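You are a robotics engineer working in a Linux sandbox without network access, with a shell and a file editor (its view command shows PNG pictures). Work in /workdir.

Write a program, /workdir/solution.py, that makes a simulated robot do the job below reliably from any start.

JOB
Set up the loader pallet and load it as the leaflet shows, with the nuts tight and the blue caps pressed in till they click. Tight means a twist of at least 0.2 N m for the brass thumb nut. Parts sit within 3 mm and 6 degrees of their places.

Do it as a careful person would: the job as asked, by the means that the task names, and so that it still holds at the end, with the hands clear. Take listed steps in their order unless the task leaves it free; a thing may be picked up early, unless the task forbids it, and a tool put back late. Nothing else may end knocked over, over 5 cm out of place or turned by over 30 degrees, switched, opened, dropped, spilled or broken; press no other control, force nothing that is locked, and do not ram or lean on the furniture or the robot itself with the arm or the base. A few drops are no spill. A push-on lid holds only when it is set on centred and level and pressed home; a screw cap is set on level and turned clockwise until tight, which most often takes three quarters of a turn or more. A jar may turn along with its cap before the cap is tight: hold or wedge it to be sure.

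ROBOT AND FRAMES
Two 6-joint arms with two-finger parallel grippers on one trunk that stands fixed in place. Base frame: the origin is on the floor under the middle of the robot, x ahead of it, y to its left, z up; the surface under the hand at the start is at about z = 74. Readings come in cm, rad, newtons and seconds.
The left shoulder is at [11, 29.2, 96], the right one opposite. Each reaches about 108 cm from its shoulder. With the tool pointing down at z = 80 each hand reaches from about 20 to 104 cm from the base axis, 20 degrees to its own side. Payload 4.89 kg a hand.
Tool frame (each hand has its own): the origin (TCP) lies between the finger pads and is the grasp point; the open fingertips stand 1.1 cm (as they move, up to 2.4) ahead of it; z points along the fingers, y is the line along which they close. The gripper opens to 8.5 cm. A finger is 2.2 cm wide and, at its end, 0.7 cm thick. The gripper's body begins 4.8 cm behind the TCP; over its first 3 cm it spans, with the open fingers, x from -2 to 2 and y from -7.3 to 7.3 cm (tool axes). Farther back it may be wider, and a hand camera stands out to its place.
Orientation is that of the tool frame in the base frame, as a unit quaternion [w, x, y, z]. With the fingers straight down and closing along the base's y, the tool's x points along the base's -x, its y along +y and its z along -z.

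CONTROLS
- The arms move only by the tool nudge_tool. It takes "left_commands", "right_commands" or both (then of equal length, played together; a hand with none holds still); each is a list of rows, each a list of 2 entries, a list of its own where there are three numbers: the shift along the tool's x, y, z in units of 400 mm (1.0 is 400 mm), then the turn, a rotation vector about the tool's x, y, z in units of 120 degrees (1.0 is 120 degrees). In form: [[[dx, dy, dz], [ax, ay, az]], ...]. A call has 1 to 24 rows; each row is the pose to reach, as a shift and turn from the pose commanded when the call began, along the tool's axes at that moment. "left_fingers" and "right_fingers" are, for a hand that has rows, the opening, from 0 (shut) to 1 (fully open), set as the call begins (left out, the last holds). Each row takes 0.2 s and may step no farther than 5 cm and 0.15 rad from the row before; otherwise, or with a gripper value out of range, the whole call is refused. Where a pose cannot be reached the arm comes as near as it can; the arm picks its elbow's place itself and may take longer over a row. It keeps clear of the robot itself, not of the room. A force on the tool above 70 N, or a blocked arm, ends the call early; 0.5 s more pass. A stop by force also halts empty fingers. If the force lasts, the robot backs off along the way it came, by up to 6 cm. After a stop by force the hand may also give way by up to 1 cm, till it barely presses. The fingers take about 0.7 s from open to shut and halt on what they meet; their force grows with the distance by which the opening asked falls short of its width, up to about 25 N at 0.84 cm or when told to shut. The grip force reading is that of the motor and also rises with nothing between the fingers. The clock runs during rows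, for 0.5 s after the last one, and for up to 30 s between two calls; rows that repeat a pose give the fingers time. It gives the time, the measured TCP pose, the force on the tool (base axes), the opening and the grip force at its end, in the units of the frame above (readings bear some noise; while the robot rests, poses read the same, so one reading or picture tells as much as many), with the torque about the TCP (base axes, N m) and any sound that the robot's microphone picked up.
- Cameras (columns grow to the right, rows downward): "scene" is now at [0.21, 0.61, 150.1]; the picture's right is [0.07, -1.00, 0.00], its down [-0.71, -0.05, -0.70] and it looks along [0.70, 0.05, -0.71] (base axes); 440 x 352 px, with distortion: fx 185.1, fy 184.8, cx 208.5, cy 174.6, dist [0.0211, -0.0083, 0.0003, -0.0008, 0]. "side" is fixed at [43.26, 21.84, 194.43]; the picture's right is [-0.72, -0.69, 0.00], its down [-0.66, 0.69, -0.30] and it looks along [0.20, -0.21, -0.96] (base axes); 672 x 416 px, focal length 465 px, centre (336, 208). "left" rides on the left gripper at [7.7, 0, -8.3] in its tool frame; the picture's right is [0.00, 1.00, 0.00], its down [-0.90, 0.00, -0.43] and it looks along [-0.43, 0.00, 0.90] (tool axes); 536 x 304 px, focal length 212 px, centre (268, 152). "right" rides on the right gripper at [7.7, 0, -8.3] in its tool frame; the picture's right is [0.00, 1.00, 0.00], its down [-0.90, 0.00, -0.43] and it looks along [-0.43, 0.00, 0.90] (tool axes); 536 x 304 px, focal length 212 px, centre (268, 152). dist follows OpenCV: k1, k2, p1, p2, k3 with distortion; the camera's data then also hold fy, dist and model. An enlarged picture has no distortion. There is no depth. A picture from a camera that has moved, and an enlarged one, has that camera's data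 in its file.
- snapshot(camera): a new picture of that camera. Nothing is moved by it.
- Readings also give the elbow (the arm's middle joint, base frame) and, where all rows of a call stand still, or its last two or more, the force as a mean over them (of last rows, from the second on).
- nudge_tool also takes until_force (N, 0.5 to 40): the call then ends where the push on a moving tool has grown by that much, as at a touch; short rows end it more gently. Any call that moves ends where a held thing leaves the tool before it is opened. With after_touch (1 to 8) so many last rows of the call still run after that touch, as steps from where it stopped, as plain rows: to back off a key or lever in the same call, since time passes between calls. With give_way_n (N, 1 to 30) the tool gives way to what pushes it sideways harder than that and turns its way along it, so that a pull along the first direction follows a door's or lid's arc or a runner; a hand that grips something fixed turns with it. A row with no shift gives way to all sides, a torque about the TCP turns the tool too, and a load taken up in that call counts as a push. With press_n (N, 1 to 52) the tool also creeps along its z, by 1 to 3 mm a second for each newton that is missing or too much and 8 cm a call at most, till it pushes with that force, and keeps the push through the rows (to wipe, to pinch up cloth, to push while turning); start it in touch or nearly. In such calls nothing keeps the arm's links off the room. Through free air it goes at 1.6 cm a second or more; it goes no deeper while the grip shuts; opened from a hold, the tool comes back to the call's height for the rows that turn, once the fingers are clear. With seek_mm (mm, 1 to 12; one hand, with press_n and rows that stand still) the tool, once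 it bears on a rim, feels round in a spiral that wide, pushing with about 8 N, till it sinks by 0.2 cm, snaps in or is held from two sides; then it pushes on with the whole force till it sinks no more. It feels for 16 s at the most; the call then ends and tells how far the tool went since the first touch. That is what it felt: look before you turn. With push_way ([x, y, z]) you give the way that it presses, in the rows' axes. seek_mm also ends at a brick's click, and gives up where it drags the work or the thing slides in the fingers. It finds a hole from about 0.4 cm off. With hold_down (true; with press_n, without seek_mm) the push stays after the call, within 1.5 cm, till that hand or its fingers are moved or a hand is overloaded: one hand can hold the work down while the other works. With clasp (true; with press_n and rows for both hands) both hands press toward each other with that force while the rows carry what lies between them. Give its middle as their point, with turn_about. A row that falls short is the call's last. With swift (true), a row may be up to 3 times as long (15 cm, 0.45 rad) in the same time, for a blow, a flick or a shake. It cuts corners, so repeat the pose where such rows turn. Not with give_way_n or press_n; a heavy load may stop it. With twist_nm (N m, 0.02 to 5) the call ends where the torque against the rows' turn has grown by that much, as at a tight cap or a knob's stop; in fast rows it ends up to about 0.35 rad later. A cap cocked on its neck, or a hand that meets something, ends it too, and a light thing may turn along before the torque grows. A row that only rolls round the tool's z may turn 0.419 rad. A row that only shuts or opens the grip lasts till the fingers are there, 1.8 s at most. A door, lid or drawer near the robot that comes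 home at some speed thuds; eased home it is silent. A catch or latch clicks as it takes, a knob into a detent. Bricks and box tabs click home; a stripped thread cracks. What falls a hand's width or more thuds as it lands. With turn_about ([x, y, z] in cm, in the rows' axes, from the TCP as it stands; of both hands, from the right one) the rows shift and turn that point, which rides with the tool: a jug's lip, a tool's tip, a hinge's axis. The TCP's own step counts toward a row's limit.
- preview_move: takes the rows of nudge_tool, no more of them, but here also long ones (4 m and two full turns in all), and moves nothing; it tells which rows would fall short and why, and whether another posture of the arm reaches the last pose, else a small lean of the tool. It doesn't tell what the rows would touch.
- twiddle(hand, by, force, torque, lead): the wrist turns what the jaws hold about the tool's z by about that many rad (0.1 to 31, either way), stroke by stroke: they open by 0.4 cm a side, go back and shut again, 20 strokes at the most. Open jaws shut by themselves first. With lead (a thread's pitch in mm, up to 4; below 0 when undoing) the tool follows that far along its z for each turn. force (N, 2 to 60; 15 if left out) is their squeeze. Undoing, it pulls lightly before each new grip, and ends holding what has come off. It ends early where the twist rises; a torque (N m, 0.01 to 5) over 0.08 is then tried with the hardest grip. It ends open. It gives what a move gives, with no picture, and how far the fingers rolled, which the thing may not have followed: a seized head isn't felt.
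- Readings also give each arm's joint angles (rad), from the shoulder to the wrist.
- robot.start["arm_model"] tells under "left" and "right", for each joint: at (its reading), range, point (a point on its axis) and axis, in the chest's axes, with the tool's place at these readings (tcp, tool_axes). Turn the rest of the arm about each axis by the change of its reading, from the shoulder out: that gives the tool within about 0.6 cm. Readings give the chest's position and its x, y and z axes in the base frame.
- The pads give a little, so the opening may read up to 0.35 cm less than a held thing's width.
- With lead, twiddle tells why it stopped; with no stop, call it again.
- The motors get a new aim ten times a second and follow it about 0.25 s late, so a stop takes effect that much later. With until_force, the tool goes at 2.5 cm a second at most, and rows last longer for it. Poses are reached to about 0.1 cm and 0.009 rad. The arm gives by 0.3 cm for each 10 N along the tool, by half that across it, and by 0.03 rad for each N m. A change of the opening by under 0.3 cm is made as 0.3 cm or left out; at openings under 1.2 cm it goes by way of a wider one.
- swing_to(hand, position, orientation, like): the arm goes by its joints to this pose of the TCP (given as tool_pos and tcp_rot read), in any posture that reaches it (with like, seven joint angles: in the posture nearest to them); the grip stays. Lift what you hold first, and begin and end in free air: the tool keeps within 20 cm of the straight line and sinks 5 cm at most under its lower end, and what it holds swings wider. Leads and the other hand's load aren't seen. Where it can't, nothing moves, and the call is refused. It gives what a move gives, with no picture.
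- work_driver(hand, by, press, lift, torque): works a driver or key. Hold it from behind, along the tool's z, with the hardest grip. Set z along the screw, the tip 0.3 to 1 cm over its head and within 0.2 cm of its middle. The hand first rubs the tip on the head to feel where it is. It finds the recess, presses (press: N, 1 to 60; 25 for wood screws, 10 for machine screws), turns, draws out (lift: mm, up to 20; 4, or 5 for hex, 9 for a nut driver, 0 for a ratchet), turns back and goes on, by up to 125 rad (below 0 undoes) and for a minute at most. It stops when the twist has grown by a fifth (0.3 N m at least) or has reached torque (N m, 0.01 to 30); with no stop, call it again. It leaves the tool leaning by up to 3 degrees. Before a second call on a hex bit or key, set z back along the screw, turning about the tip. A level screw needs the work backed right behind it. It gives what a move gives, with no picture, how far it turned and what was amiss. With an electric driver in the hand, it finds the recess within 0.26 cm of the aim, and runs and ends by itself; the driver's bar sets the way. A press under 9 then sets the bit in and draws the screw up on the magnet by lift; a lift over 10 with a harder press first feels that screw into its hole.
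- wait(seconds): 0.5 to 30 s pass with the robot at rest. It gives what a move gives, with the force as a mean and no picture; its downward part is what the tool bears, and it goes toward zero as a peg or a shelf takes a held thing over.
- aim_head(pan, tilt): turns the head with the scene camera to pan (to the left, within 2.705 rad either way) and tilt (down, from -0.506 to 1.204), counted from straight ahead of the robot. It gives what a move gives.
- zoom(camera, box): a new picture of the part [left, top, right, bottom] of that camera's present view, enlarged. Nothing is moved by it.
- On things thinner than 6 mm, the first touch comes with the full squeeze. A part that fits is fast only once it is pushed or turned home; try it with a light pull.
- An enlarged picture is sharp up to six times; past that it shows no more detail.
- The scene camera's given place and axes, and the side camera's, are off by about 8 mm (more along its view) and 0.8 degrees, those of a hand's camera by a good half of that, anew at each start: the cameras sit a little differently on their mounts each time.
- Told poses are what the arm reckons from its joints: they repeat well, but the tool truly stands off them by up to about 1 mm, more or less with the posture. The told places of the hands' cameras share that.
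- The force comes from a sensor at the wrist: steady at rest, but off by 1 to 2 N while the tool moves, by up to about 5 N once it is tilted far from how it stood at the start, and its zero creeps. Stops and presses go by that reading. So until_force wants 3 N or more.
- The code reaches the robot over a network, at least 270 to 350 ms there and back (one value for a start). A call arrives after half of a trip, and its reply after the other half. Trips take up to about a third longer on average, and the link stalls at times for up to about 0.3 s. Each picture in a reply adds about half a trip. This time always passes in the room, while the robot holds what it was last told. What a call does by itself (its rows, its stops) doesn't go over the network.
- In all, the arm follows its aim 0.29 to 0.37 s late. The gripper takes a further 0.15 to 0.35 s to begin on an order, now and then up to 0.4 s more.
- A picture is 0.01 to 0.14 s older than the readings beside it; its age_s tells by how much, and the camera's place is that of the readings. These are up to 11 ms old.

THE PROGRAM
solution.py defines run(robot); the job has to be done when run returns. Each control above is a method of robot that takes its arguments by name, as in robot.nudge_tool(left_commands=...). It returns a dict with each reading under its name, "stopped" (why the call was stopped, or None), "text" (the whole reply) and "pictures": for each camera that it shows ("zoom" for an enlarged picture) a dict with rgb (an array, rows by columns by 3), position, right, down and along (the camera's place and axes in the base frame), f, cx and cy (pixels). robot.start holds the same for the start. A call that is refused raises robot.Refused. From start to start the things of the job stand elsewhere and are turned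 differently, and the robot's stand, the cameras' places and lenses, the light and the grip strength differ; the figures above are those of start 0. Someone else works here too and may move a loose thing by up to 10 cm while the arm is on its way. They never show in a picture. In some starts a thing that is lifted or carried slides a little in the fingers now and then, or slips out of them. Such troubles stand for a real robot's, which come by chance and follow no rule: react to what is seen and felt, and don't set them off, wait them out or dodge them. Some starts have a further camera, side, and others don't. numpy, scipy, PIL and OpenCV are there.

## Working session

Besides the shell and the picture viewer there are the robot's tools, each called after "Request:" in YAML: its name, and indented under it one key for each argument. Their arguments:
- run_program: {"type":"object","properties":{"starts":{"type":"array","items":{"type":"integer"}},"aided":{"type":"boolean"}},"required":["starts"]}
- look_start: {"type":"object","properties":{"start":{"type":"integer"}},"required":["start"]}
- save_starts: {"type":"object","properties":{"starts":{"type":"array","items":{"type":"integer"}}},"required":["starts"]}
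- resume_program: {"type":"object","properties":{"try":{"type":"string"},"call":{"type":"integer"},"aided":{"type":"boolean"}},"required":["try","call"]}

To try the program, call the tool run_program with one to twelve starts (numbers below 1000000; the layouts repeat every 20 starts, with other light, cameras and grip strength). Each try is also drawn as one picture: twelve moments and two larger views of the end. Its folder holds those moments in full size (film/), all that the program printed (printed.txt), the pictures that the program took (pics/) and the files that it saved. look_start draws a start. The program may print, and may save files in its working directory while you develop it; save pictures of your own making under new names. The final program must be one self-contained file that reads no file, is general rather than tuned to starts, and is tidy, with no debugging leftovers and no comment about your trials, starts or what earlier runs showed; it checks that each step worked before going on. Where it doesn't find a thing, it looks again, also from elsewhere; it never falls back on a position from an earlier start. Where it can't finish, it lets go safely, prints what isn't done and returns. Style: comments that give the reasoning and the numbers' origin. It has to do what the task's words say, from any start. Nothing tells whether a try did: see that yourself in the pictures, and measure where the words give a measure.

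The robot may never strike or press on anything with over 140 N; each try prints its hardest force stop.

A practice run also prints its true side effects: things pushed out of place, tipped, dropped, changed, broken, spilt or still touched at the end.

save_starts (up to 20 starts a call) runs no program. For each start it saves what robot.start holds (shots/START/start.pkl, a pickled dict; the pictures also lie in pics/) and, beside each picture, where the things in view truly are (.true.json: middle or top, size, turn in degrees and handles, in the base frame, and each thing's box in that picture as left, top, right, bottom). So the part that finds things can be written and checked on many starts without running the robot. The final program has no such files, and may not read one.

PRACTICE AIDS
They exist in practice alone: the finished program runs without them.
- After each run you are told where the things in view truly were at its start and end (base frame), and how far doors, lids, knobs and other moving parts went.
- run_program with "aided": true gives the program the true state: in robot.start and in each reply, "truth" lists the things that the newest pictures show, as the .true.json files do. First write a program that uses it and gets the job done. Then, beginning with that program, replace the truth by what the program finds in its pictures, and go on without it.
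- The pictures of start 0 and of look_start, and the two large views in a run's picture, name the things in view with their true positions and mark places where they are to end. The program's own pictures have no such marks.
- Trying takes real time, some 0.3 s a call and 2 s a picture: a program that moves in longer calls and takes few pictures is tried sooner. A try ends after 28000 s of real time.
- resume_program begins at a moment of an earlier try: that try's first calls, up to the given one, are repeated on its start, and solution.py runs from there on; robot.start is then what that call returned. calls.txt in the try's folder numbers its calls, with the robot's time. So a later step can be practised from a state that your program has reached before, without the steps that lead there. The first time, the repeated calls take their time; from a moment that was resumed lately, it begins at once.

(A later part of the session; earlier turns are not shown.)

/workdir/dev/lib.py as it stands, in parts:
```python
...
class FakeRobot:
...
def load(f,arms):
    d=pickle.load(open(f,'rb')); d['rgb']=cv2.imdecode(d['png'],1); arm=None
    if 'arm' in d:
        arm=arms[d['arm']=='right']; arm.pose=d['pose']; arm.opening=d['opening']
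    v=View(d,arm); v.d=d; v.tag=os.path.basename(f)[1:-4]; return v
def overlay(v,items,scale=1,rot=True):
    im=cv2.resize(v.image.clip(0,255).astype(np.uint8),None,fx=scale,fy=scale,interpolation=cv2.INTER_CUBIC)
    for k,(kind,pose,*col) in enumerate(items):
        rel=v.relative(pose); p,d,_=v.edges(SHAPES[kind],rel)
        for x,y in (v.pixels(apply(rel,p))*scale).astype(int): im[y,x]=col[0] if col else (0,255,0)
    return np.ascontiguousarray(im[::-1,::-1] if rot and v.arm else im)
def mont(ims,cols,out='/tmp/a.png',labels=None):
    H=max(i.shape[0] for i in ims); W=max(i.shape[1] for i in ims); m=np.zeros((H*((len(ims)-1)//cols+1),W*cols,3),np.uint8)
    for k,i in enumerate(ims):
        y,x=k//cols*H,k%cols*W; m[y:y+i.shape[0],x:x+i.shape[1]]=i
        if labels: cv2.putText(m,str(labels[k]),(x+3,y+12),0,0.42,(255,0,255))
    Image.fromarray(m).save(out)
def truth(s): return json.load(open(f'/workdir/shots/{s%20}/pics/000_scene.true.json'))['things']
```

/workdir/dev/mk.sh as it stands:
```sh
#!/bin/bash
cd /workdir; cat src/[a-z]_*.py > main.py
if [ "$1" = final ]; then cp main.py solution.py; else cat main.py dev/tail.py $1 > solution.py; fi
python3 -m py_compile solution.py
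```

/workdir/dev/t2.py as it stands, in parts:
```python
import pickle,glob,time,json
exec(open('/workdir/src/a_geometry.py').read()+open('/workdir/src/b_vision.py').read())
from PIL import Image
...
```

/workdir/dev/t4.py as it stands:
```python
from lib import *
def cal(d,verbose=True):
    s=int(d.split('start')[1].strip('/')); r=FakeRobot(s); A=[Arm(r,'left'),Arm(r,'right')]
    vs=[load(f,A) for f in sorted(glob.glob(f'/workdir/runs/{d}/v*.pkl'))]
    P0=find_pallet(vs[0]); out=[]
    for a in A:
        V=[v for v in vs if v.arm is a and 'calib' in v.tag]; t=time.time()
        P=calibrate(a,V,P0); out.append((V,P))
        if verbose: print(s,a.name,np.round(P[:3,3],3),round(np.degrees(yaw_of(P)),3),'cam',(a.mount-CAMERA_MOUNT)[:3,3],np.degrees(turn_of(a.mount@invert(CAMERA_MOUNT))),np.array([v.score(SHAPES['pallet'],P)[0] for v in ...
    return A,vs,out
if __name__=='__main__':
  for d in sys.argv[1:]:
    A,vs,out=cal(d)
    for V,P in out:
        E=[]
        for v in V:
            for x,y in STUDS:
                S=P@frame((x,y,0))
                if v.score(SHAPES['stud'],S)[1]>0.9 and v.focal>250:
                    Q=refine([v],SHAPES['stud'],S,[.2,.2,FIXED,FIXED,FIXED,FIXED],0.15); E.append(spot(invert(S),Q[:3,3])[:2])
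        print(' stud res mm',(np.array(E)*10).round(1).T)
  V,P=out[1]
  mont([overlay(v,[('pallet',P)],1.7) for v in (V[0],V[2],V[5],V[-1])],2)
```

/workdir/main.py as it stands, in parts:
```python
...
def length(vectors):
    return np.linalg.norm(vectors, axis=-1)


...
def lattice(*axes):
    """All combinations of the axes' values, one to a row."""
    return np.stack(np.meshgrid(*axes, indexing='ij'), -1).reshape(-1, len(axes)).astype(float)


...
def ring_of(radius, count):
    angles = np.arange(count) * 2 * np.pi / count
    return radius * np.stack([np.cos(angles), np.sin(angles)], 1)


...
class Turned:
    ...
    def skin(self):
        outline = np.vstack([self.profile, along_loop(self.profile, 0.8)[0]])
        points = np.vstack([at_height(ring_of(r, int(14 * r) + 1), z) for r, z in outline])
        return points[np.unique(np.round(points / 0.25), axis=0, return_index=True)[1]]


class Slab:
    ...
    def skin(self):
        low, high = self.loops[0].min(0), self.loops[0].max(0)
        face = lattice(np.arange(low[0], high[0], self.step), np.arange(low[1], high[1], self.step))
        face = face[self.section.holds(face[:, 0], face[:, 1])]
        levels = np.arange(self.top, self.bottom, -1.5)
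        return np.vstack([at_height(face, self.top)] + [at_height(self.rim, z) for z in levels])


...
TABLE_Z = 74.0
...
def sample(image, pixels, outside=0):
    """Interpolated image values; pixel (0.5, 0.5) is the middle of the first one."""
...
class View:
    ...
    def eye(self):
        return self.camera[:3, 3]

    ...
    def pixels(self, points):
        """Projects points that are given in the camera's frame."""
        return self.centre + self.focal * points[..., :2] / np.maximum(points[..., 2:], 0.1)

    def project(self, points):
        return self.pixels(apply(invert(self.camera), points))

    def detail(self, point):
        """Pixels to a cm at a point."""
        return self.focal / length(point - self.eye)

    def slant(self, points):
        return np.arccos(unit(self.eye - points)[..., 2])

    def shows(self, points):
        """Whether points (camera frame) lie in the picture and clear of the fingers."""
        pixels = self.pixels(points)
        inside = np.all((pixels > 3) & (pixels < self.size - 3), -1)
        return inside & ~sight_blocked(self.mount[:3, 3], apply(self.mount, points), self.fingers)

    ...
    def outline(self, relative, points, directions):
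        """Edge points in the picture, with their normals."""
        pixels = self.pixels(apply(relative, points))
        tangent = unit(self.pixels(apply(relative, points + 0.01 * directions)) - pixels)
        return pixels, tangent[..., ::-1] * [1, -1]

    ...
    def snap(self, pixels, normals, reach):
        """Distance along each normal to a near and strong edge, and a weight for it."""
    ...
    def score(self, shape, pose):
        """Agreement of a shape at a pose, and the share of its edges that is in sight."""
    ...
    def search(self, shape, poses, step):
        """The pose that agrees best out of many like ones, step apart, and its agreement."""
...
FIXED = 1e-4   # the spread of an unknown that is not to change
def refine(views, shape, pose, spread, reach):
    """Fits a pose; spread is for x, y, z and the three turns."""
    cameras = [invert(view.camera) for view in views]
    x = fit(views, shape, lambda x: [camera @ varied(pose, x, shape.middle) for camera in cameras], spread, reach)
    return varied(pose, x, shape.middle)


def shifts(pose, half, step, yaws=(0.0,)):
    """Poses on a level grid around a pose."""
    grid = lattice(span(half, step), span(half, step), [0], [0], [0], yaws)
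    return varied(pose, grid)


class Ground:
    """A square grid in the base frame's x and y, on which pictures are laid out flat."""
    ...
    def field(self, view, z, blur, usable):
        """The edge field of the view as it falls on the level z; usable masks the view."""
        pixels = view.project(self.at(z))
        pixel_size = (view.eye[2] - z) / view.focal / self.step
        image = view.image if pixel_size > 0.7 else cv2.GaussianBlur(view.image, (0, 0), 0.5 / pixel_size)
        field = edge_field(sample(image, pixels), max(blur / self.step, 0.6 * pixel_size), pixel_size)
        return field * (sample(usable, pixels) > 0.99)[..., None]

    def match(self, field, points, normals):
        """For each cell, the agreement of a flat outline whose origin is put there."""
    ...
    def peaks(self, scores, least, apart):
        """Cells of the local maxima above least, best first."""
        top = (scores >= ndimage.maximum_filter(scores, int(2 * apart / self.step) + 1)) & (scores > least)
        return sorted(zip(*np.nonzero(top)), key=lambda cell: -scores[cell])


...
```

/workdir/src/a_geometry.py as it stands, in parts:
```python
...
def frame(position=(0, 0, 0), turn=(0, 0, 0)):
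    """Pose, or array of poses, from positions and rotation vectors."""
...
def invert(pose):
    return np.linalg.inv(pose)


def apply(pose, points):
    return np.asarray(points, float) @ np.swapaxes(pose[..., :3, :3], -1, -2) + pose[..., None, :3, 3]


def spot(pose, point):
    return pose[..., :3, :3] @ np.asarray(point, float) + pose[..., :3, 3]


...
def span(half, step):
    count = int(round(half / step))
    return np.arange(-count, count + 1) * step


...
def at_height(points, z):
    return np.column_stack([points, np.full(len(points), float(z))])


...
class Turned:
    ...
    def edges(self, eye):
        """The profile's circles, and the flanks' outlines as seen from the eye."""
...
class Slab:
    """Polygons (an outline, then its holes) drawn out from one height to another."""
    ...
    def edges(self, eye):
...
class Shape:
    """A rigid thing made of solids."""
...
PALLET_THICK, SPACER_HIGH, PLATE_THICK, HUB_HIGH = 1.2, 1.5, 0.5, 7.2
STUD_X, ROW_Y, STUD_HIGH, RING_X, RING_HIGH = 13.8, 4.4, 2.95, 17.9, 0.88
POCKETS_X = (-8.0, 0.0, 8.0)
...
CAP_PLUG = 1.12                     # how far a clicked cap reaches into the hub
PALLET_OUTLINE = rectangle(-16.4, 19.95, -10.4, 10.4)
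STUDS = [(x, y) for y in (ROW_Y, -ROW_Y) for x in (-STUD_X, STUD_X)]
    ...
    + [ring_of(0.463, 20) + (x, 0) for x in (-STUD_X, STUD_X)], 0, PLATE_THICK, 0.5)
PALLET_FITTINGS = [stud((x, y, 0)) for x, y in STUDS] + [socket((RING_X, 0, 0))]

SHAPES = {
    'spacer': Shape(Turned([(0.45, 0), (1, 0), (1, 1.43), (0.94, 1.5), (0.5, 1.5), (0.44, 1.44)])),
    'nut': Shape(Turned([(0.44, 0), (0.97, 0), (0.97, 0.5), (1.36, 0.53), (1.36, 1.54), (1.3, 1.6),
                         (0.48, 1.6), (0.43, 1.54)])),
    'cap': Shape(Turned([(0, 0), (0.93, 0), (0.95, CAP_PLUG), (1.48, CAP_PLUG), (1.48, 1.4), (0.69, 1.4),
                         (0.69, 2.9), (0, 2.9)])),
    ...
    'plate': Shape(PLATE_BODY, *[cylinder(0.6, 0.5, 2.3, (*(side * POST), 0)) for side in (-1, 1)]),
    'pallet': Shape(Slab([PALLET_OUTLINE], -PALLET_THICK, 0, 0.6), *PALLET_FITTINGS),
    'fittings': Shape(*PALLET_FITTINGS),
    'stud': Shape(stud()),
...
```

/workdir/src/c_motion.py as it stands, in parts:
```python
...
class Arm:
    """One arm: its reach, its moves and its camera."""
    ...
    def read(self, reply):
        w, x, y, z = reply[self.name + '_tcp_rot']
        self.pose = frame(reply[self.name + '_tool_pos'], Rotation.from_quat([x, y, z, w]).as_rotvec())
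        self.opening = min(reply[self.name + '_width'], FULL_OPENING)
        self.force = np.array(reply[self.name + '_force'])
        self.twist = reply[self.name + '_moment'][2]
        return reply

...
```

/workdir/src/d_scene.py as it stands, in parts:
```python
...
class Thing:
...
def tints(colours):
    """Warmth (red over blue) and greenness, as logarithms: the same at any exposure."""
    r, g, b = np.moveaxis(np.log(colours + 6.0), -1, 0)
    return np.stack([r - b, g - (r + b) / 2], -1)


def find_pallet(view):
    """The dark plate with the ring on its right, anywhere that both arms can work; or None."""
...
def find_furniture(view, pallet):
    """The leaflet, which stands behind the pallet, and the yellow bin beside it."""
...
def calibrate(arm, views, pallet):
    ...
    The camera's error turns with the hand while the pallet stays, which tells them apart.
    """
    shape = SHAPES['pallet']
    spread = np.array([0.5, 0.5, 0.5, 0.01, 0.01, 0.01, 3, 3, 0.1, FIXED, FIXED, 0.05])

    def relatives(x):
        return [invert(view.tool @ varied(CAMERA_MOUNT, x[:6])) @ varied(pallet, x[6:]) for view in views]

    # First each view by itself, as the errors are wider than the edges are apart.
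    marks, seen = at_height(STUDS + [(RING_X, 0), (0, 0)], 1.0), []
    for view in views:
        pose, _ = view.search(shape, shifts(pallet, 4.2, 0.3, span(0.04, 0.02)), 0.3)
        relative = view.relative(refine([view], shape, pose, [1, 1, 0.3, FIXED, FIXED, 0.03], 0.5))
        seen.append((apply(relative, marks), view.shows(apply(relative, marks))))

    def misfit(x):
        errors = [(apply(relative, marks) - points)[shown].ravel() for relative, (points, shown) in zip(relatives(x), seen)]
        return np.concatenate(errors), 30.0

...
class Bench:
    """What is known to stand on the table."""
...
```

```bash
cd /workdir && python3 - <<'E'
import re
s=open('src/d_scene.py').read()
old=s[s.index("    # First each view by itself"):s.index("    def misfit(x):")]
new='''    # First each view by itself, as the errors are wider than the edges are apart;
    # the widest view leads, for the long sides fix the yaw.
    widest = max(views, key=lambda view: view.score(SHAPES['outline'], pallet)[1])
    guess, _ = widest.search(SHAPES['outline'], shifts(pallet, 4.2, 0.3, span(0.06, 0.02)), 0.3)
    guess = refine([widest], shape, guess, [1, 1, FIXED, FIXED, FIXED, 0.03], 0.6)
    marks, seen = at_height(STUDS + [(RING_X, 0), (0, 0)], 1.0), []
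    for view in views:
        pose, _ = view.search(shape, shifts(guess, 2.4, 0.2), 0.3)
        relative = view.relative(refine([view], shape, pose, [1, 1, 0.3, FIXED, FIXED, 0.01], 0.5))
        seen.append((apply(relative, marks), view.shows(apply(relative, marks))))

'''
s=s.replace(old,new)
open('src/d_scene.py','w').write(s)
s=open('src/a_geometry.py').read()
s=s.replace("""    'pallet': Shape(Slab([PALLET_OUTLINE], -PALLET_THICK, 0, 0.6), *PALLET_FITTINGS),
""","""    'pallet': Shape(PALLET_BODY, *PALLET_FITTINGS),
    'outline': Shape(PALLET_BODY),
""").replace("PALLET_FITTINGS = [","PALLET_BODY = Slab([PALLET_OUTLINE], -PALLET_THICK, 0, 0.6)\nPALLET_FITTINGS = [")
open('src/a_geometry.py','w').write(s)
E
dev/mk.sh; cd dev; cat > t6.py <<'E'
from t4 import *
R={}
for d in sys.argv[1:]:
    A,vs,out=cal(d)
    pickle.dump([(a.mount,P) for a,(V,P) in zip(A,out)],open(f'/workdir/runs/{d}/cal.pk','wb'))
    for a,(V,P) in zip(A,out):
        for v in V:
            if v.focal<250: continue
            rel=v.relative(P); p,dd,_=v.edges(SHAPES['pallet'],rel); px,n=v.outline(rel,p,dd); off,w=v.snap(px,n,2.5)
            # outward sign
            for name,m,o in [('left',np.abs(p[:,0]-PALLET_OUTLINE[0][0])<.01,(-1,0,0)),('right',np.abs(p[:,0]-PALLET_OUTLINE[1][0])<.01,(1,0,0)),('back',np.abs(p[:,1]-PALLET_OUTLINE[2][1])<.01,(0,1,0)),('front',np.abs(p[:,1]-PALLET_OUTLINE[0][1])<.01,(0,-1,0))]:
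                m=m&(p[:,2]==0)&(w>.6)
                if m.sum()>5:
                    g=((v.pixels(apply(rel,p[m]+np.array(o)*.1))-px[m])*n[m]).sum(1)/.1
                    R.setdefault(a.name+' '+name,[]).append(np.median(off[m]/g))
        for nm,x,y,k in [('stud',x,y,'stud') for x,y in STUDS]+[('ring',RING_X,0,'socket')]:
            S=P@frame((x,y,0)); W=[v for v in V if v.score(SHAPES[k],S)[1]>0.9 and v.focal>250]
            if len(W)>3:
                Q=refine(W,SHAPES[k],S,[.2,.2,.2,FIXED,FIXED,FIXED],0.15); R.setdefault(f'{a.name} {nm} {x} {y}',[]).append(spot(invert(S),Q[:3,3]))
for k,v in R.items(): print(k,len(v),np.median(v,0)*10,np.std(v,0)*10)
E
(python3 t6.py 012_start0 012_start15 013_start1 013_start2 013_start5 013_start6 013_start7 > /tmp/o1 &  python3 t6.py 013_start8 013_start9 013_start11 013_start12 013_start13 013_start16 013_start19 > /tmp/o2; wait); head -4 /tmp/o1; tail -14 /tmp/o1; tail -14 /tmp/o2
```

```text
0 left [78.89  1.04 75.16] -90.214 cam [-0.04  0.34  0.18] [ 0.2  -0.13  0.34] [0.66 0.71 0.71 0.78 0.82 0.68 0.77 0.83 0.88] 5.6
0 right [78.97  0.93 75.15] -89.974 cam [0.13 0.08 1.27] [-0.11 -0.47 -0.33] [0.62 0.52 0.77 0.71 0.62 0.75 0.73 0.82 0.56] 6.8
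15 left [78.92 -9.03 75.06] -89.995 cam [-0.29  0.35 -0.43] [ 0.19  0.1  -0.36] [0.64 0.64 0.64 0.76 0.78 0.73 0.74 0.81 0.86] 5.4
15 right [78.93 -9.02 75.07] -89.988 cam [ 0.38  0.27 -0.53] [-0.22  0.    0.42] [0.77 0.67 0.88 0.82 0.74 0.84 0.88 0.88 0.84] 5.7
7 right [ 69.06 -13.94  75.19] -89.872 cam [ 0.04  0.53 -0.06] [-0.5  -0.15 -0.12] [0.79 0.72 0.86 0.85 0.75 0.83 0.87 0.88 0.87] 5.5
left left 42 0.29397699189898463 0.4907618793733009
left back 30 0.21074283019722867 0.23305830283681425
left front 38 0.3291460666248794 0.287962778390343
left right 7 -0.09844931173917928 0.06977215156074948
left stud -13.8 4.4 7 [ 0.43  0.05 -0.39] [0.19 0.06 0.18]
left stud -13.8 -4.4 7 [ 0.37  0.16 -0.42] [0.17 0.05 0.13]
right right 39 0.06779235414254503 0.376603737430749
right back 33 0.2860995759620807 0.3078811639971971
right front 33 0.25626225049309725 0.3214038086241314
right left 7 0.2294979710695333 0.2991050717880051
right stud 13.8 4.4 7 [-0.03 -0.07 -0.13] [0.18 0.15 0.36]
right stud 13.8 -4.4 7 [-0.04  0.17 -0.32] [0.17 0.32 0.25]
right ring 17.9 0 7 [-0.12  0.02 -0.08] [0.05 0.02 0.11]
19 right [63.96 -3.99 75.19] -89.966 cam [-0.62 -0.33  0.4 ] [-0.19 -0.61 -0.15] [0.83 0.75 0.85 0.85 0.75 0.88 0.84 0.86 0.86] 5.8
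left left 35 0.2203343613194876 0.4858569888129332
left back 23 0.32977743876218424 0.4361621426045139
left front 30 0.24395769541291717 0.3649538628157561
left right 7 0.09511005821321283 0.1363388823119344
left stud -13.8 4.4 7 [ 0.02  0.02 -0.32] [0.26 0.26 0.33]
left stud -13.8 -4.4 7 [ 0.14  0.14 -0.27] [0.16 0.09 0.19]
right right 41 0.1465337127101575 0.4338883869611143
right back 33 0.22580531911698504 0.1656349561872169
right front 36 0.2557351587186346 0.22740731725439142
right left 7 0.21383166229079742 0.19061530229005003
right stud 13.8 4.4 7 [ 0.01 -0.05 -0.24] [0.05 0.09 0.07]
right stud 13.8 -4.4 7 [-0.04  0.12 -0.3 ] [0.06 0.08 0.17]
right ring 17.9 0 7 [-0.09  0.   -0.19] [0.04 0.02 0.09]
```

```bash
cd /workdir && sed -i 's/rectangle(-16.4, 19.95, -10.4, 10.4)/rectangle(-16.41, 19.96, -10.43, 10.43)/; s/13.8, 4.4, 2.95, 17.9, 0.88/13.8, 4.4, 2.92, 17.9, 0.88/' src/a_geometry.py && dev/mk.sh && cd dev && cat >> lib.py <<'E'
KIND={'cast blank':'blank','finished hub':'hub','pocket plate':'plate','brass thumb nut':'nut','yellow lot marker':'marker','steel spacer':'spacer'}
def dataset(d):
    s=int(d.split('start')[1].strip('/')); r=FakeRobot(s); A=[Arm(r,'left'),Arm(r,'right')]
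    vs=[load(f,A) for f in sorted(glob.glob(f'/workdir/runs/{d}/v*.pkl'))]
    c=pickle.load(open(f'/workdir/runs/{d}/cal.pk','rb'))
    for a,(m,P) in zip(A,c): a.mount=m; a.pallet=P
    return s,A,vs
SETS='012_start0 013_start1 013_start2 013_start5 013_start6 013_start7 013_start8 013_start9 013_start11 013_start12 013_start13 012_start15 013_start16 013_start19'.split()
E
python3 -c "
from lib import *
for t in truth(0): print(t)
ims=[]
for d in SETS[1:]:
    s,A,vs=dataset(d); ims+=[overlay(vs[k],[]) for k in (14,33)]
mont([cv2.resize(i,None,fx=.75,fy=.75,interpolation=cv2.INTER_AREA) for i in ims[:24]],4)
"
```

```text
{'name': 'plate spacer', 'centre': [62.2, 45.6, 74.8], 'size': [2.0, 2.0, 1.5], 'yaw': 7.0, 'tilt': 0, 'foot_top_z': [74.0, 75.5]}
{'name': 'plate spacer', 'centre': [67.1, 23.7, 74.8], 'size': [2.0, 2.0, 1.5], 'yaw': 174.0, 'tilt': 0, 'foot_top_z': [74.0, 75.5]}
{'name': 'plate spacer', 'centre': [96.5, 35.9, 74.8], 'size': [2.0, 2.0, 1.5], 'yaw': 52.0, 'tilt': 0, 'foot_top_z': [74.0, 75.5]}
{'name': 'plate spacer', 'centre': [61.1, 35.8, 74.7], 'size': [2.0, 2.0, 1.5], 'yaw': 92.0, 'tilt': 0, 'foot_top_z': [74.0, 75.5]}
{'name': 'pocket plate', 'centre': [63.8, 45.5, 76.0], 'size': [30.6, 8.4, 2.3], 'yaw': -113.0, 'tilt': 4, 'foot_top_z': [73.9, 78.2], 'box': [112, 172, 159, 197]}
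{'name': 'pocket plate', 'centre': [59.9, -21.7, 76.5], 'size': [30.6, 8.4, 2.3], 'yaw': -80.0, 'tilt': 0, 'foot_top_z': [75.4, 77.7], 'box': [230, 187, 290, 204]}
{'name': 'cast blank', 'centre': [84.8, 24.3, 77.7], 'size': [6.7, 6.7, 7.3], 'yaw': -99.0, 'tilt': 0, 'foot_top_z': [74.0, 81.3], 'box': [174, 151, 185, 164]}
{'name': 'finished hub', 'centre': [91.1, -24.2, 77.6], 'size': [6.6, 6.6, 7.2], 'yaw': -26.0, 'tilt': 0, 'foot_top_z': [74.0, 81.2], 'box': [253, 148, 264, 161]}
{'name': 'cast blank', 'centre': [100.3, 27.2, 77.7], 'size': [6.7, 6.7, 7.3], 'yaw': -14.0, 'tilt': 0, 'foot_top_z': [74.0, 81.3], 'box': [175, 136, 185, 148]}
{'name': 'finished hub', 'centre': [91.0, -34.0, 77.6], 'size': [6.6, 6.6, 7.2], 'yaw': 81.0, 'tilt': 0, 'foot_top_z': [74.0, 81.2], 'box': [269, 149, 280, 162]}
{'name': 'cast blank', 'centre': [85.7, 42.0, 77.7], 'size': [6.7, 6.7, 7.3], 'yaw': -91.0, 'tilt': 0, 'foot_top_z': [74.0, 81.3], 'box': [146, 149, 158, 162]}
{'name': 'finished hub', 'centre': [82.9, -44.1, 77.6], 'size': [6.6, 6.6, 7.2], 'yaw': 92.0, 'tilt': 0, 'foot_top_z': [74.0, 81.2], 'box': [288, 158, 300, 172]}
{'name': 'yellow lot marker', 'centre': [63.0, -43.7, 76.9], 'size': [4.0, 2.4, 5.8], 'yaw': 95.0, 'tilt': 0, 'foot_top_z': [74.0, 79.8], 'box': [299, 188, 309, 197]}
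{'name': 'brass thumb nut', 'centre': [93.2, 40.3, 74.8], 'size': [2.7, 2.7, 1.6], 'yaw': -87.0, 'tilt': 0, 'foot_top_z': [74.0, 75.6]}
{'name': 'brass thumb nut', 'centre': [63.9, 3.9, 74.8], 'size': [2.7, 2.7, 1.6], 'yaw': 88.0, 'tilt': 0, 'foot_top_z': [74.0, 75.6], 'box': [208, 185, 213, 191]}
{'name': 'brass thumb nut', 'centre': [92.3, 52.8, 74.8], 'size': [2.7, 2.7, 1.6], 'yaw': 81.0, 'tilt': 0, 'foot_top_z': [74.0, 75.6]}
```

View /tmp/a.png

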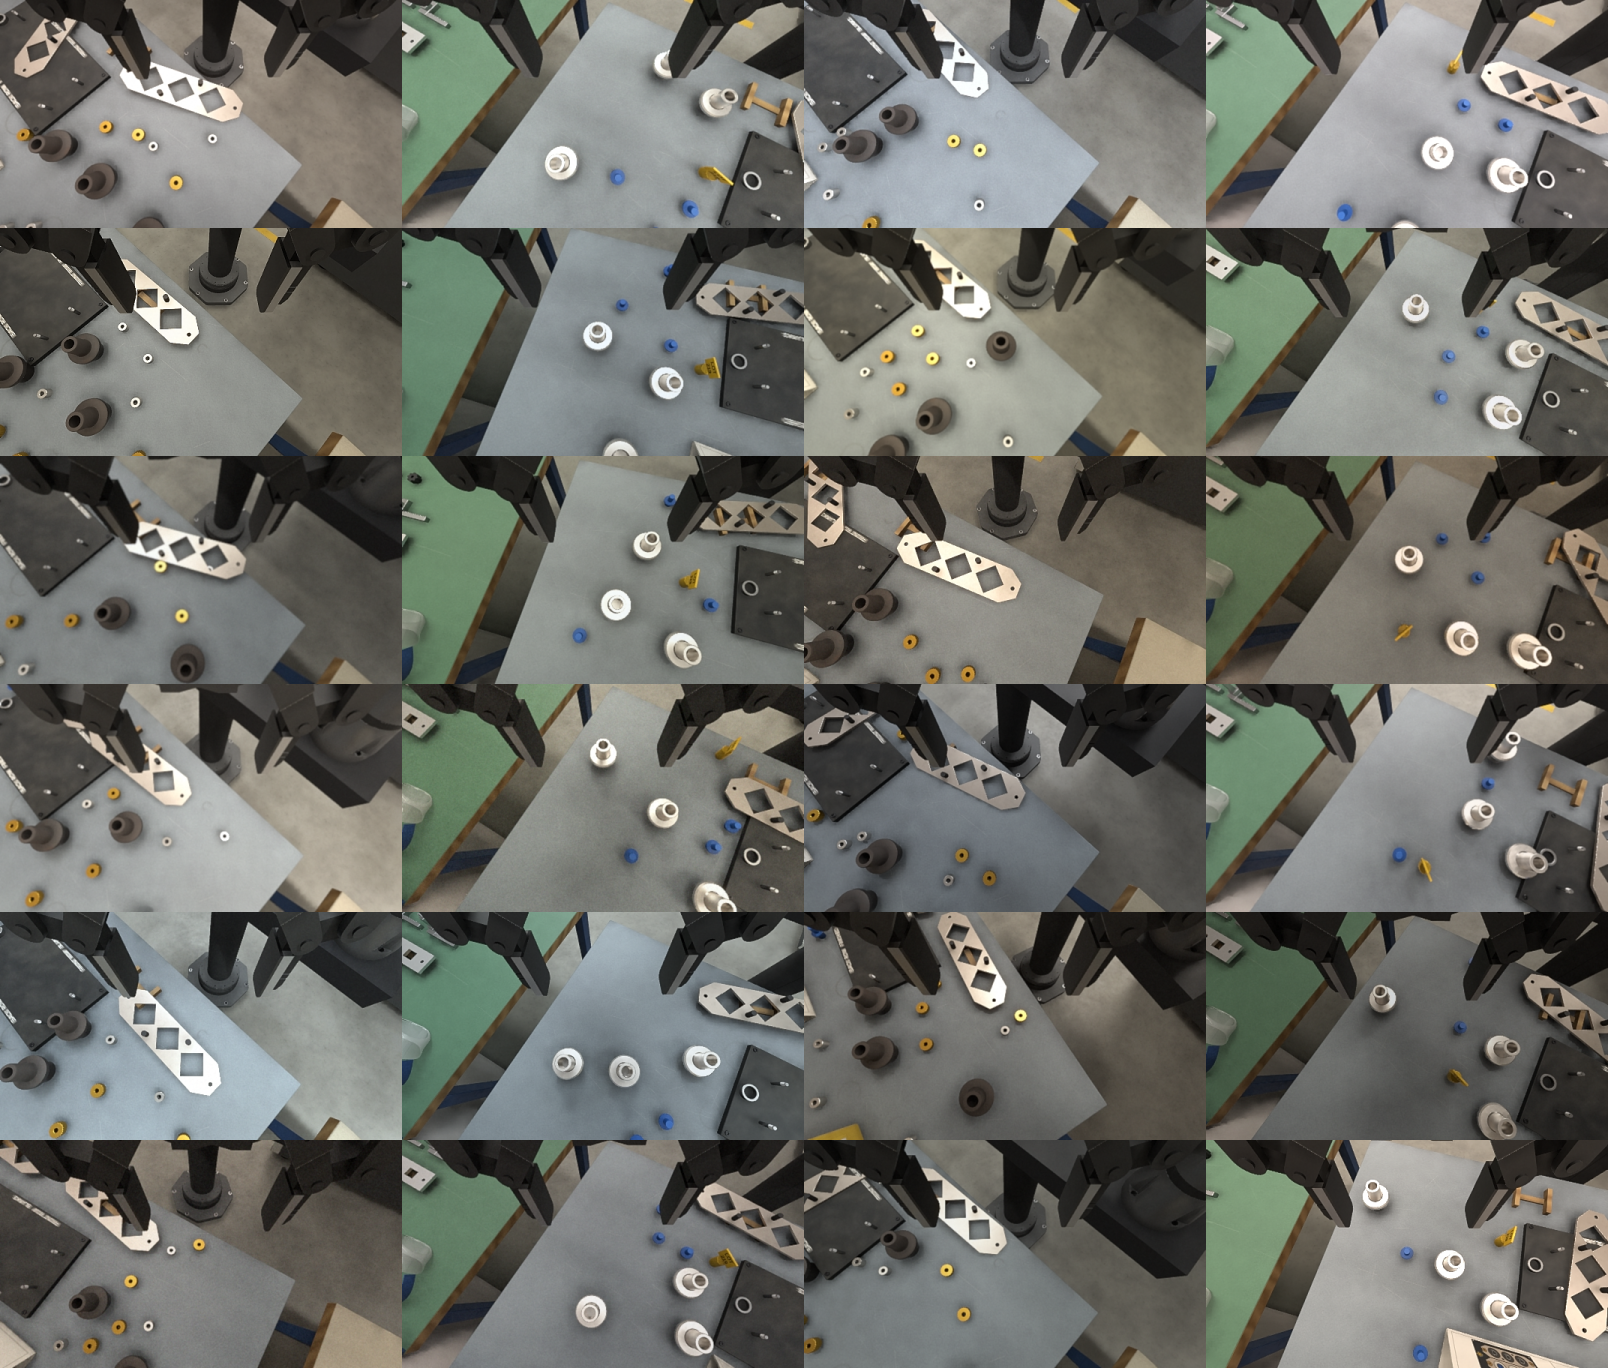

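```bash
cd /workdir && git init -q 2>/dev/null; mv src/e_job.py src/g_job.py && sed -i "s/'steel spacer':'spacer'/'plate spacer':'spacer'/" dev/lib.py && cat > src/e_finding.py <<'E'
# ----------------------------------------------------------- finding parts

# The circles (height, radius) by which an upright round part is first noticed.
CIRCLES = {'spacer': [(1.5, 1.0), (1.5, 0.47)],
           'nut': [(1.5, 1.36), (1.5, 0.46)],
           'cap': [(1.5, 1.48), (2.9, 0.69)],
           'marker': [(2.9, 1.19)],
           'hub': [(3.4, 3.3), (7.25, 1.6), (7.25, 1.05)]}
UPRIGHT = [0.5, 0.5, FIXED, FIXED, FIXED, FIXED]
WORK_AREA = (-62, 62, -27, 36)   # the table top within reach, in the pallet's frame


def hull_mask(view, points, margin):
    """The part of the picture that a convex thing takes up, widened by so many pixels."""
    mask = np.zeros(view.image.shape[:2], np.uint8)
    hull = cv2.convexHull(np.clip(view.project(points), -1e4, 1e4).astype(np.int32))
    cv2.fillConvexPoly(mask, hull, 1)
    cv2.polylines(mask, [hull], True, 1, 2 * int(margin) + 1)
    return mask > 0


class Survey:
    """One hand-camera view, laid out on the table."""

    STEEPEST = 0.85   # beyond this slant the parts hide one another too much

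    def __init__(self, view, bench):
        self.view, self.bench = view, bench
        blocked = [apply(view.tool, lattice(*box.T)) for box in view.fingers] + [thing.points for thing in bench.furniture]
        if view.arm.held:
            blocked.append(apply(view.tool @ view.arm.hold, view.arm.held.shape.skin))
        self.usable = ~np.any([hull_mask(view, points, view.focal / 50) for points in blocked], 0)

        x0, x1, y0, y1 = WORK_AREA
        spots = apply(bench.pallet.pose, lattice(np.arange(x0, x1), np.arange(y0, y1), [-PALLET_THICK]))
        self.spots = spots[self.sees(spots) & (view.slant(spots) < self.STEEPEST)]
        self.pixel = (view.eye[2] - TABLE_Z) / view.focal
        self.table = np.median(sample(view.image, view.project(self.spots)), 0) if len(self.spots) else None

    def sees(self, points):
        return sample(self.usable.astype(np.float32), self.view.project(points)) > 0.99

    def ground(self, step):
        return Ground(self.spots[:, :2].min(0) - 2, self.spots[:, :2].max(0) + 2, step)

    def colour(self, shape, pose):
        """Warmth, greenness and brightness of a part's upper side against the table's."""
        points = apply(pose, shape.skin[shape.skin[:, 2] > 0.45 * shape.high[2]])
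        colours = sample(self.view.image, self.view.project(points[self.sees(points)]))
        if len(colours) < 5:
            return np.full(3, np.nan)
        return np.r_[np.median(tints(colours), 0) - tints(self.table), np.log(np.median(colours) / self.table.mean())]

    def round_parts(self):
        ground = self.ground(float(np.clip(self.pixel, 0.08, 0.15)))
        usable = self.usable.astype(np.float32)
        fields = {z: ground.field(self.view, TABLE_Z + z, 0.1, usable) for z in (1.5, 2.9, 3.4, 7.25)}
        for kind, circles in CIRCLES.items():
            scores = np.mean([ground.match(fields[z], ring_of(r, 48), ring_of(1, 48)) for z, r in circles], 0)
            for cell in ground.peaks(scores, 0.25, 1.0)[:8]:
                yield kind, frame((*ground.points[cell], TABLE_Z)), scores[cell]
E
dev/mk.sh; cd dev; cat > t7.py <<'E'
from lib import *
rows=[]
for d in sys.argv[2:]:
    s,A,vs=dataset(d); B=Bench(A[0].pallet,find_furniture(vs[0],find_pallet(vs[0])))
    T=[(KIND[t['name']],np.array(t['centre'])) for t in truth(s)]
    for v in vs[1:]:
        t0=time.time(); S=Survey(v,B); C=list(S.round_parts()); t1=time.time()
        for kind,pose,sc in C:
            ds=[length(c[:2]-pose[:2,3]) for k,c in T]; j=int(np.argmin(ds))
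            tk=T[j][0] if ds[j]<0.6 else '-'
            sh=SHAPES[kind]; col=S.colour(sh,pose)
            if kind=='hub' and col[2]<-0.1: sh=SHAPES['blank']
            p=refine([v],sh,pose,UPRIGHT,0.3) if kind!='marker' else pose
            s2,share=v.score(sh,p)
            rows.append(dict(s=s,tag=v.tag,kind=kind,tk=tk,dist=length(T[j][1][:2]-p[:2,3]),near=T[j][0],pos=p[:2,3],uv=spot(invert(B.pallet.pose),p[:3,3])[:2],sc=sc,s2=s2,share=share,col=col,detail=v.detail(p[:3,3]),slant=v.slant(p[:3,3])))
    print(d,len(rows),round(t1-t0,2),flush=True)
pickle.dump(rows,open(sys.argv[1],'wb'))
E
S=$(python3 -c "from lib import *; print(' '.join(SETS))"); set -- $S; time (python3 t7.py /tmp/r1.pk ${@:1:7} & python3 t7.py /tmp/r2.pk ${@:8:7}; wait)
```

```text
012_start0 1359 0.67
013_start9 1398 0.59
013_start1 2733 0.55
013_start11 2804 0.53
013_start2 4068 0.5
013_start12 4171 0.53
013_start5 5433 0.72
013_start13 5557 0.62
013_start6 6813 0.6
012_start15 6931 0.66
013_start7 8179 0.63
013_start16 8320 0.54
013_start8 9561 0.52
013_start19 9683 0.58
real	6m59.855s
user	13m43.657s
sys	0m2.276s
```

```bash
cd /workdir/dev && cat > t8.py <<'E'
from lib import *
import matplotlib; matplotlib.use('Agg')
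E
python3 t8.py 2>&1 | tail -1; cat > t8.py <<'E'
from lib import *
R=pickle.load(open('/tmp/r1.pk','rb'))+pickle.load(open('/tmp/r2.pk','rb'))
def q(a): 
    a=np.array(a); return np.nanpercentile(a,[0,1,5,50,95,99,100]).round(2) if len(a) else None
for kind,tk in [('spacer','spacer'),('nut','nut'),('hub','hub'),('hub','blank'),('marker','marker'),('cap',None)]:
    T=[r for r in R if r['kind']==kind and (r['tk']==tk if tk else r['col'][0]<-0.4) and r['share']>0.8]
    print('==',kind,tk,len(T))
    for f in ('sc','s2','dist'): print('  ',f,q([r[f] for r in T]))
    for k in range(3): print('   col',k,q([r['col'][k] for r in T]))
    F=[r for r in R if r['kind']==kind and r['tk']=='-' and r['share']>0.8]
    print('   F',len(F),q([r['sc'] for r in F]),q([r['s2'] for r in F]))
E
python3 t8.py
```

```text
ModuleNotFoundError: No module named 'matplotlib'
== spacer spacer 340
   sc [0.42 0.55 0.72 0.96 0.99 0.99 0.99]
   s2 [0.28 0.41 0.63 0.84 0.95 0.98 0.98]
   dist [0.01 0.01 0.03 0.09 0.27 0.51 0.66]
   col 0 [-0.07 -0.05 -0.02  0.07  0.13  0.15  0.28]
   col 1 [-0.04 -0.03 -0.02 -0.    0.01  0.01  0.04]
   col 2 [-0.34 -0.22 -0.06  0.31  0.71  0.84  1.14]
   F 3322 [0.25 0.28 0.37 0.51 0.67 0.86 0.99] [0.02 0.12 0.16 0.34 0.55 0.71 0.93]
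== nut nut 284
   sc [0.45 0.58 0.82 0.96 0.98 0.99 0.99]
   s2 [0.62 0.73 0.8  0.89 0.93 0.95 0.96]
   dist [0.01 0.01 0.02 0.09 0.31 0.47 0.54]
   col 0 [0.04 0.2  0.36 0.9  1.08 1.11 1.13]
   col 1 [0.   0.06 0.14 0.22 0.27 0.29 0.3 ]
   col 2 [-0.43 -0.41 -0.33 -0.01  0.37  0.49  0.65]
   F 3249 [0.25 0.27 0.35 0.51 0.72 0.97 0.99] [-0.02  0.08  0.14  0.29  0.73  0.89  0.94]
== hub hub 220
   sc [0.26 0.45 0.59 0.8  0.87 0.88 0.89]
   s2 [0.44 0.5  0.6  0.77 0.85 0.86 0.87]
   dist [0.01 0.02 0.03 0.1  0.34 0.57 0.61]
   col 0 [-0.03 -0.    0.01  0.08  0.13  0.14  0.15]
   col 1 [-0.02 -0.02 -0.01 -0.    0.01  0.01  0.01]
   col 2 [0.11 0.13 0.18 0.32 0.85 0.95 1.09]
   F 2099 [0.25 0.25 0.26 0.36 0.58 0.69 0.89] [0.   0.08 0.12 0.25 0.43 0.58 0.84]
== hub blank 185
   sc [0.31 0.4  0.64 0.83 0.89 0.91 0.92]
   s2 [0.39 0.48 0.6  0.74 0.82 0.83 0.83]
   dist [0.   0.01 0.02 0.09 0.29 0.41 0.41]
   col 0 [0.03 0.05 0.08 0.18 0.21 0.22 0.22]
   col 1 [-0.05 -0.04 -0.03 -0.02 -0.01 -0.01 -0.  ]
   col 2 [-0.91 -0.89 -0.84 -0.7  -0.1  -0.04 -0.01]
   F 2099 [0.25 0.25 0.26 0.36 0.58 0.69 0.89] [0.   0.08 0.12 0.25 0.43 0.58 0.84]
== marker marker 44
   sc [0.4  0.42 0.45 0.55 0.63 0.65 0.65]
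   s2 [0.07 0.09 0.14 0.34 0.72 0.75 0.77]
   dist [0.08 0.08 0.08 0.18 0.38 0.53 0.56]
   col 0 [0.05 0.07 0.2  0.93 1.38 1.42 1.45]
   col 1 [-0.    0.01  0.02  0.25  0.47  0.5   0.51]
   col 2 [-0.32 -0.31 -0.24 -0.02  0.6   0.63  0.64]
   F 2956 [0.25 0.28 0.31 0.55 0.99 0.99 1.  ] [-0.2  -0.11 -0.05  0.14  0.37  0.43  0.51]
== cap None 354
   sc [0.36 0.39 0.5  0.73 0.88 0.9  0.92]
   s2 [0.22 0.34 0.46 0.74 0.85 0.87 0.89]
   dist [ 3.35  5.78  6.42 10.82 20.18 23.63 23.88]
   col 0 [-1.14 -1.11 -1.04 -0.79 -0.61 -0.56 -0.52]
   col 1 [-0.09 -0.08 -0.07 -0.04 -0.01  0.    0.  ]
   col 2 [-0.62 -0.54 -0.47 -0.26  0.31  0.43  0.49]
   F 3694 [0.25 0.26 0.29 0.45 0.76 0.87 0.92] [-0.04  0.04  0.08  0.28  0.76  0.83  0.89]
```

```bash
cd /workdir/dev && cat > t9.py <<'E'
from lib import *
R=pickle.load(open('/tmp/r1.pk','rb'))+pickle.load(open('/tmp/r2.pk','rb'))
D={}
def crop(r,half=3.5):
    d=[x for x in SETS if x.endswith('start%d'%r['s'])][0]
    s=r['s']; ro=FakeRobot(s); A=[Arm(ro,'left'),Arm(ro,'right')]
    for a,(m,P) in zip(A,pickle.load(open(f'/workdir/runs/{d}/cal.pk','rb'))): a.mount=m
    v=load(f'/workdir/runs/{d}/v{r["tag"]}.pkl',A)
    c=v.project(np.r_[r['pos'],75.5][None])[0]; h=half*r['detail']
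    g=np.dstack(np.meshgrid(np.linspace(h,-h,130),np.linspace(h,-h,130)))+c
    return sample(v.image,g).clip(0,255).astype(np.uint8)
F=sorted([r for r in R if r['kind']=='spacer' and r['tk']!='spacer' and abs(r['col'][0]-.05)<.22 and r['share']>.7],key=lambda r:-r['s2']-r['sc'])[:36]
T=sorted([r for r in R if r['kind']=='spacer' and r['tk']=='spacer' and r['share']>.7],key=lambda r:r['s2']+r['sc'])[:24]
H=sorted([r for r in R if r['kind']=='hub' and r['tk']=='-' and r['share']>.7],key=lambda r:-r['s2']-r['sc'])[:24]
mont([crop(r) for r in F+T]+[crop(r,7) for r in H],12,labels=['%d %.2f %.2f %.0f'%(r['s'],r['sc'],r['s2'],r['detail']) for r in F+T+H])
E
python3 t9.py
```

```text
(no output)
```

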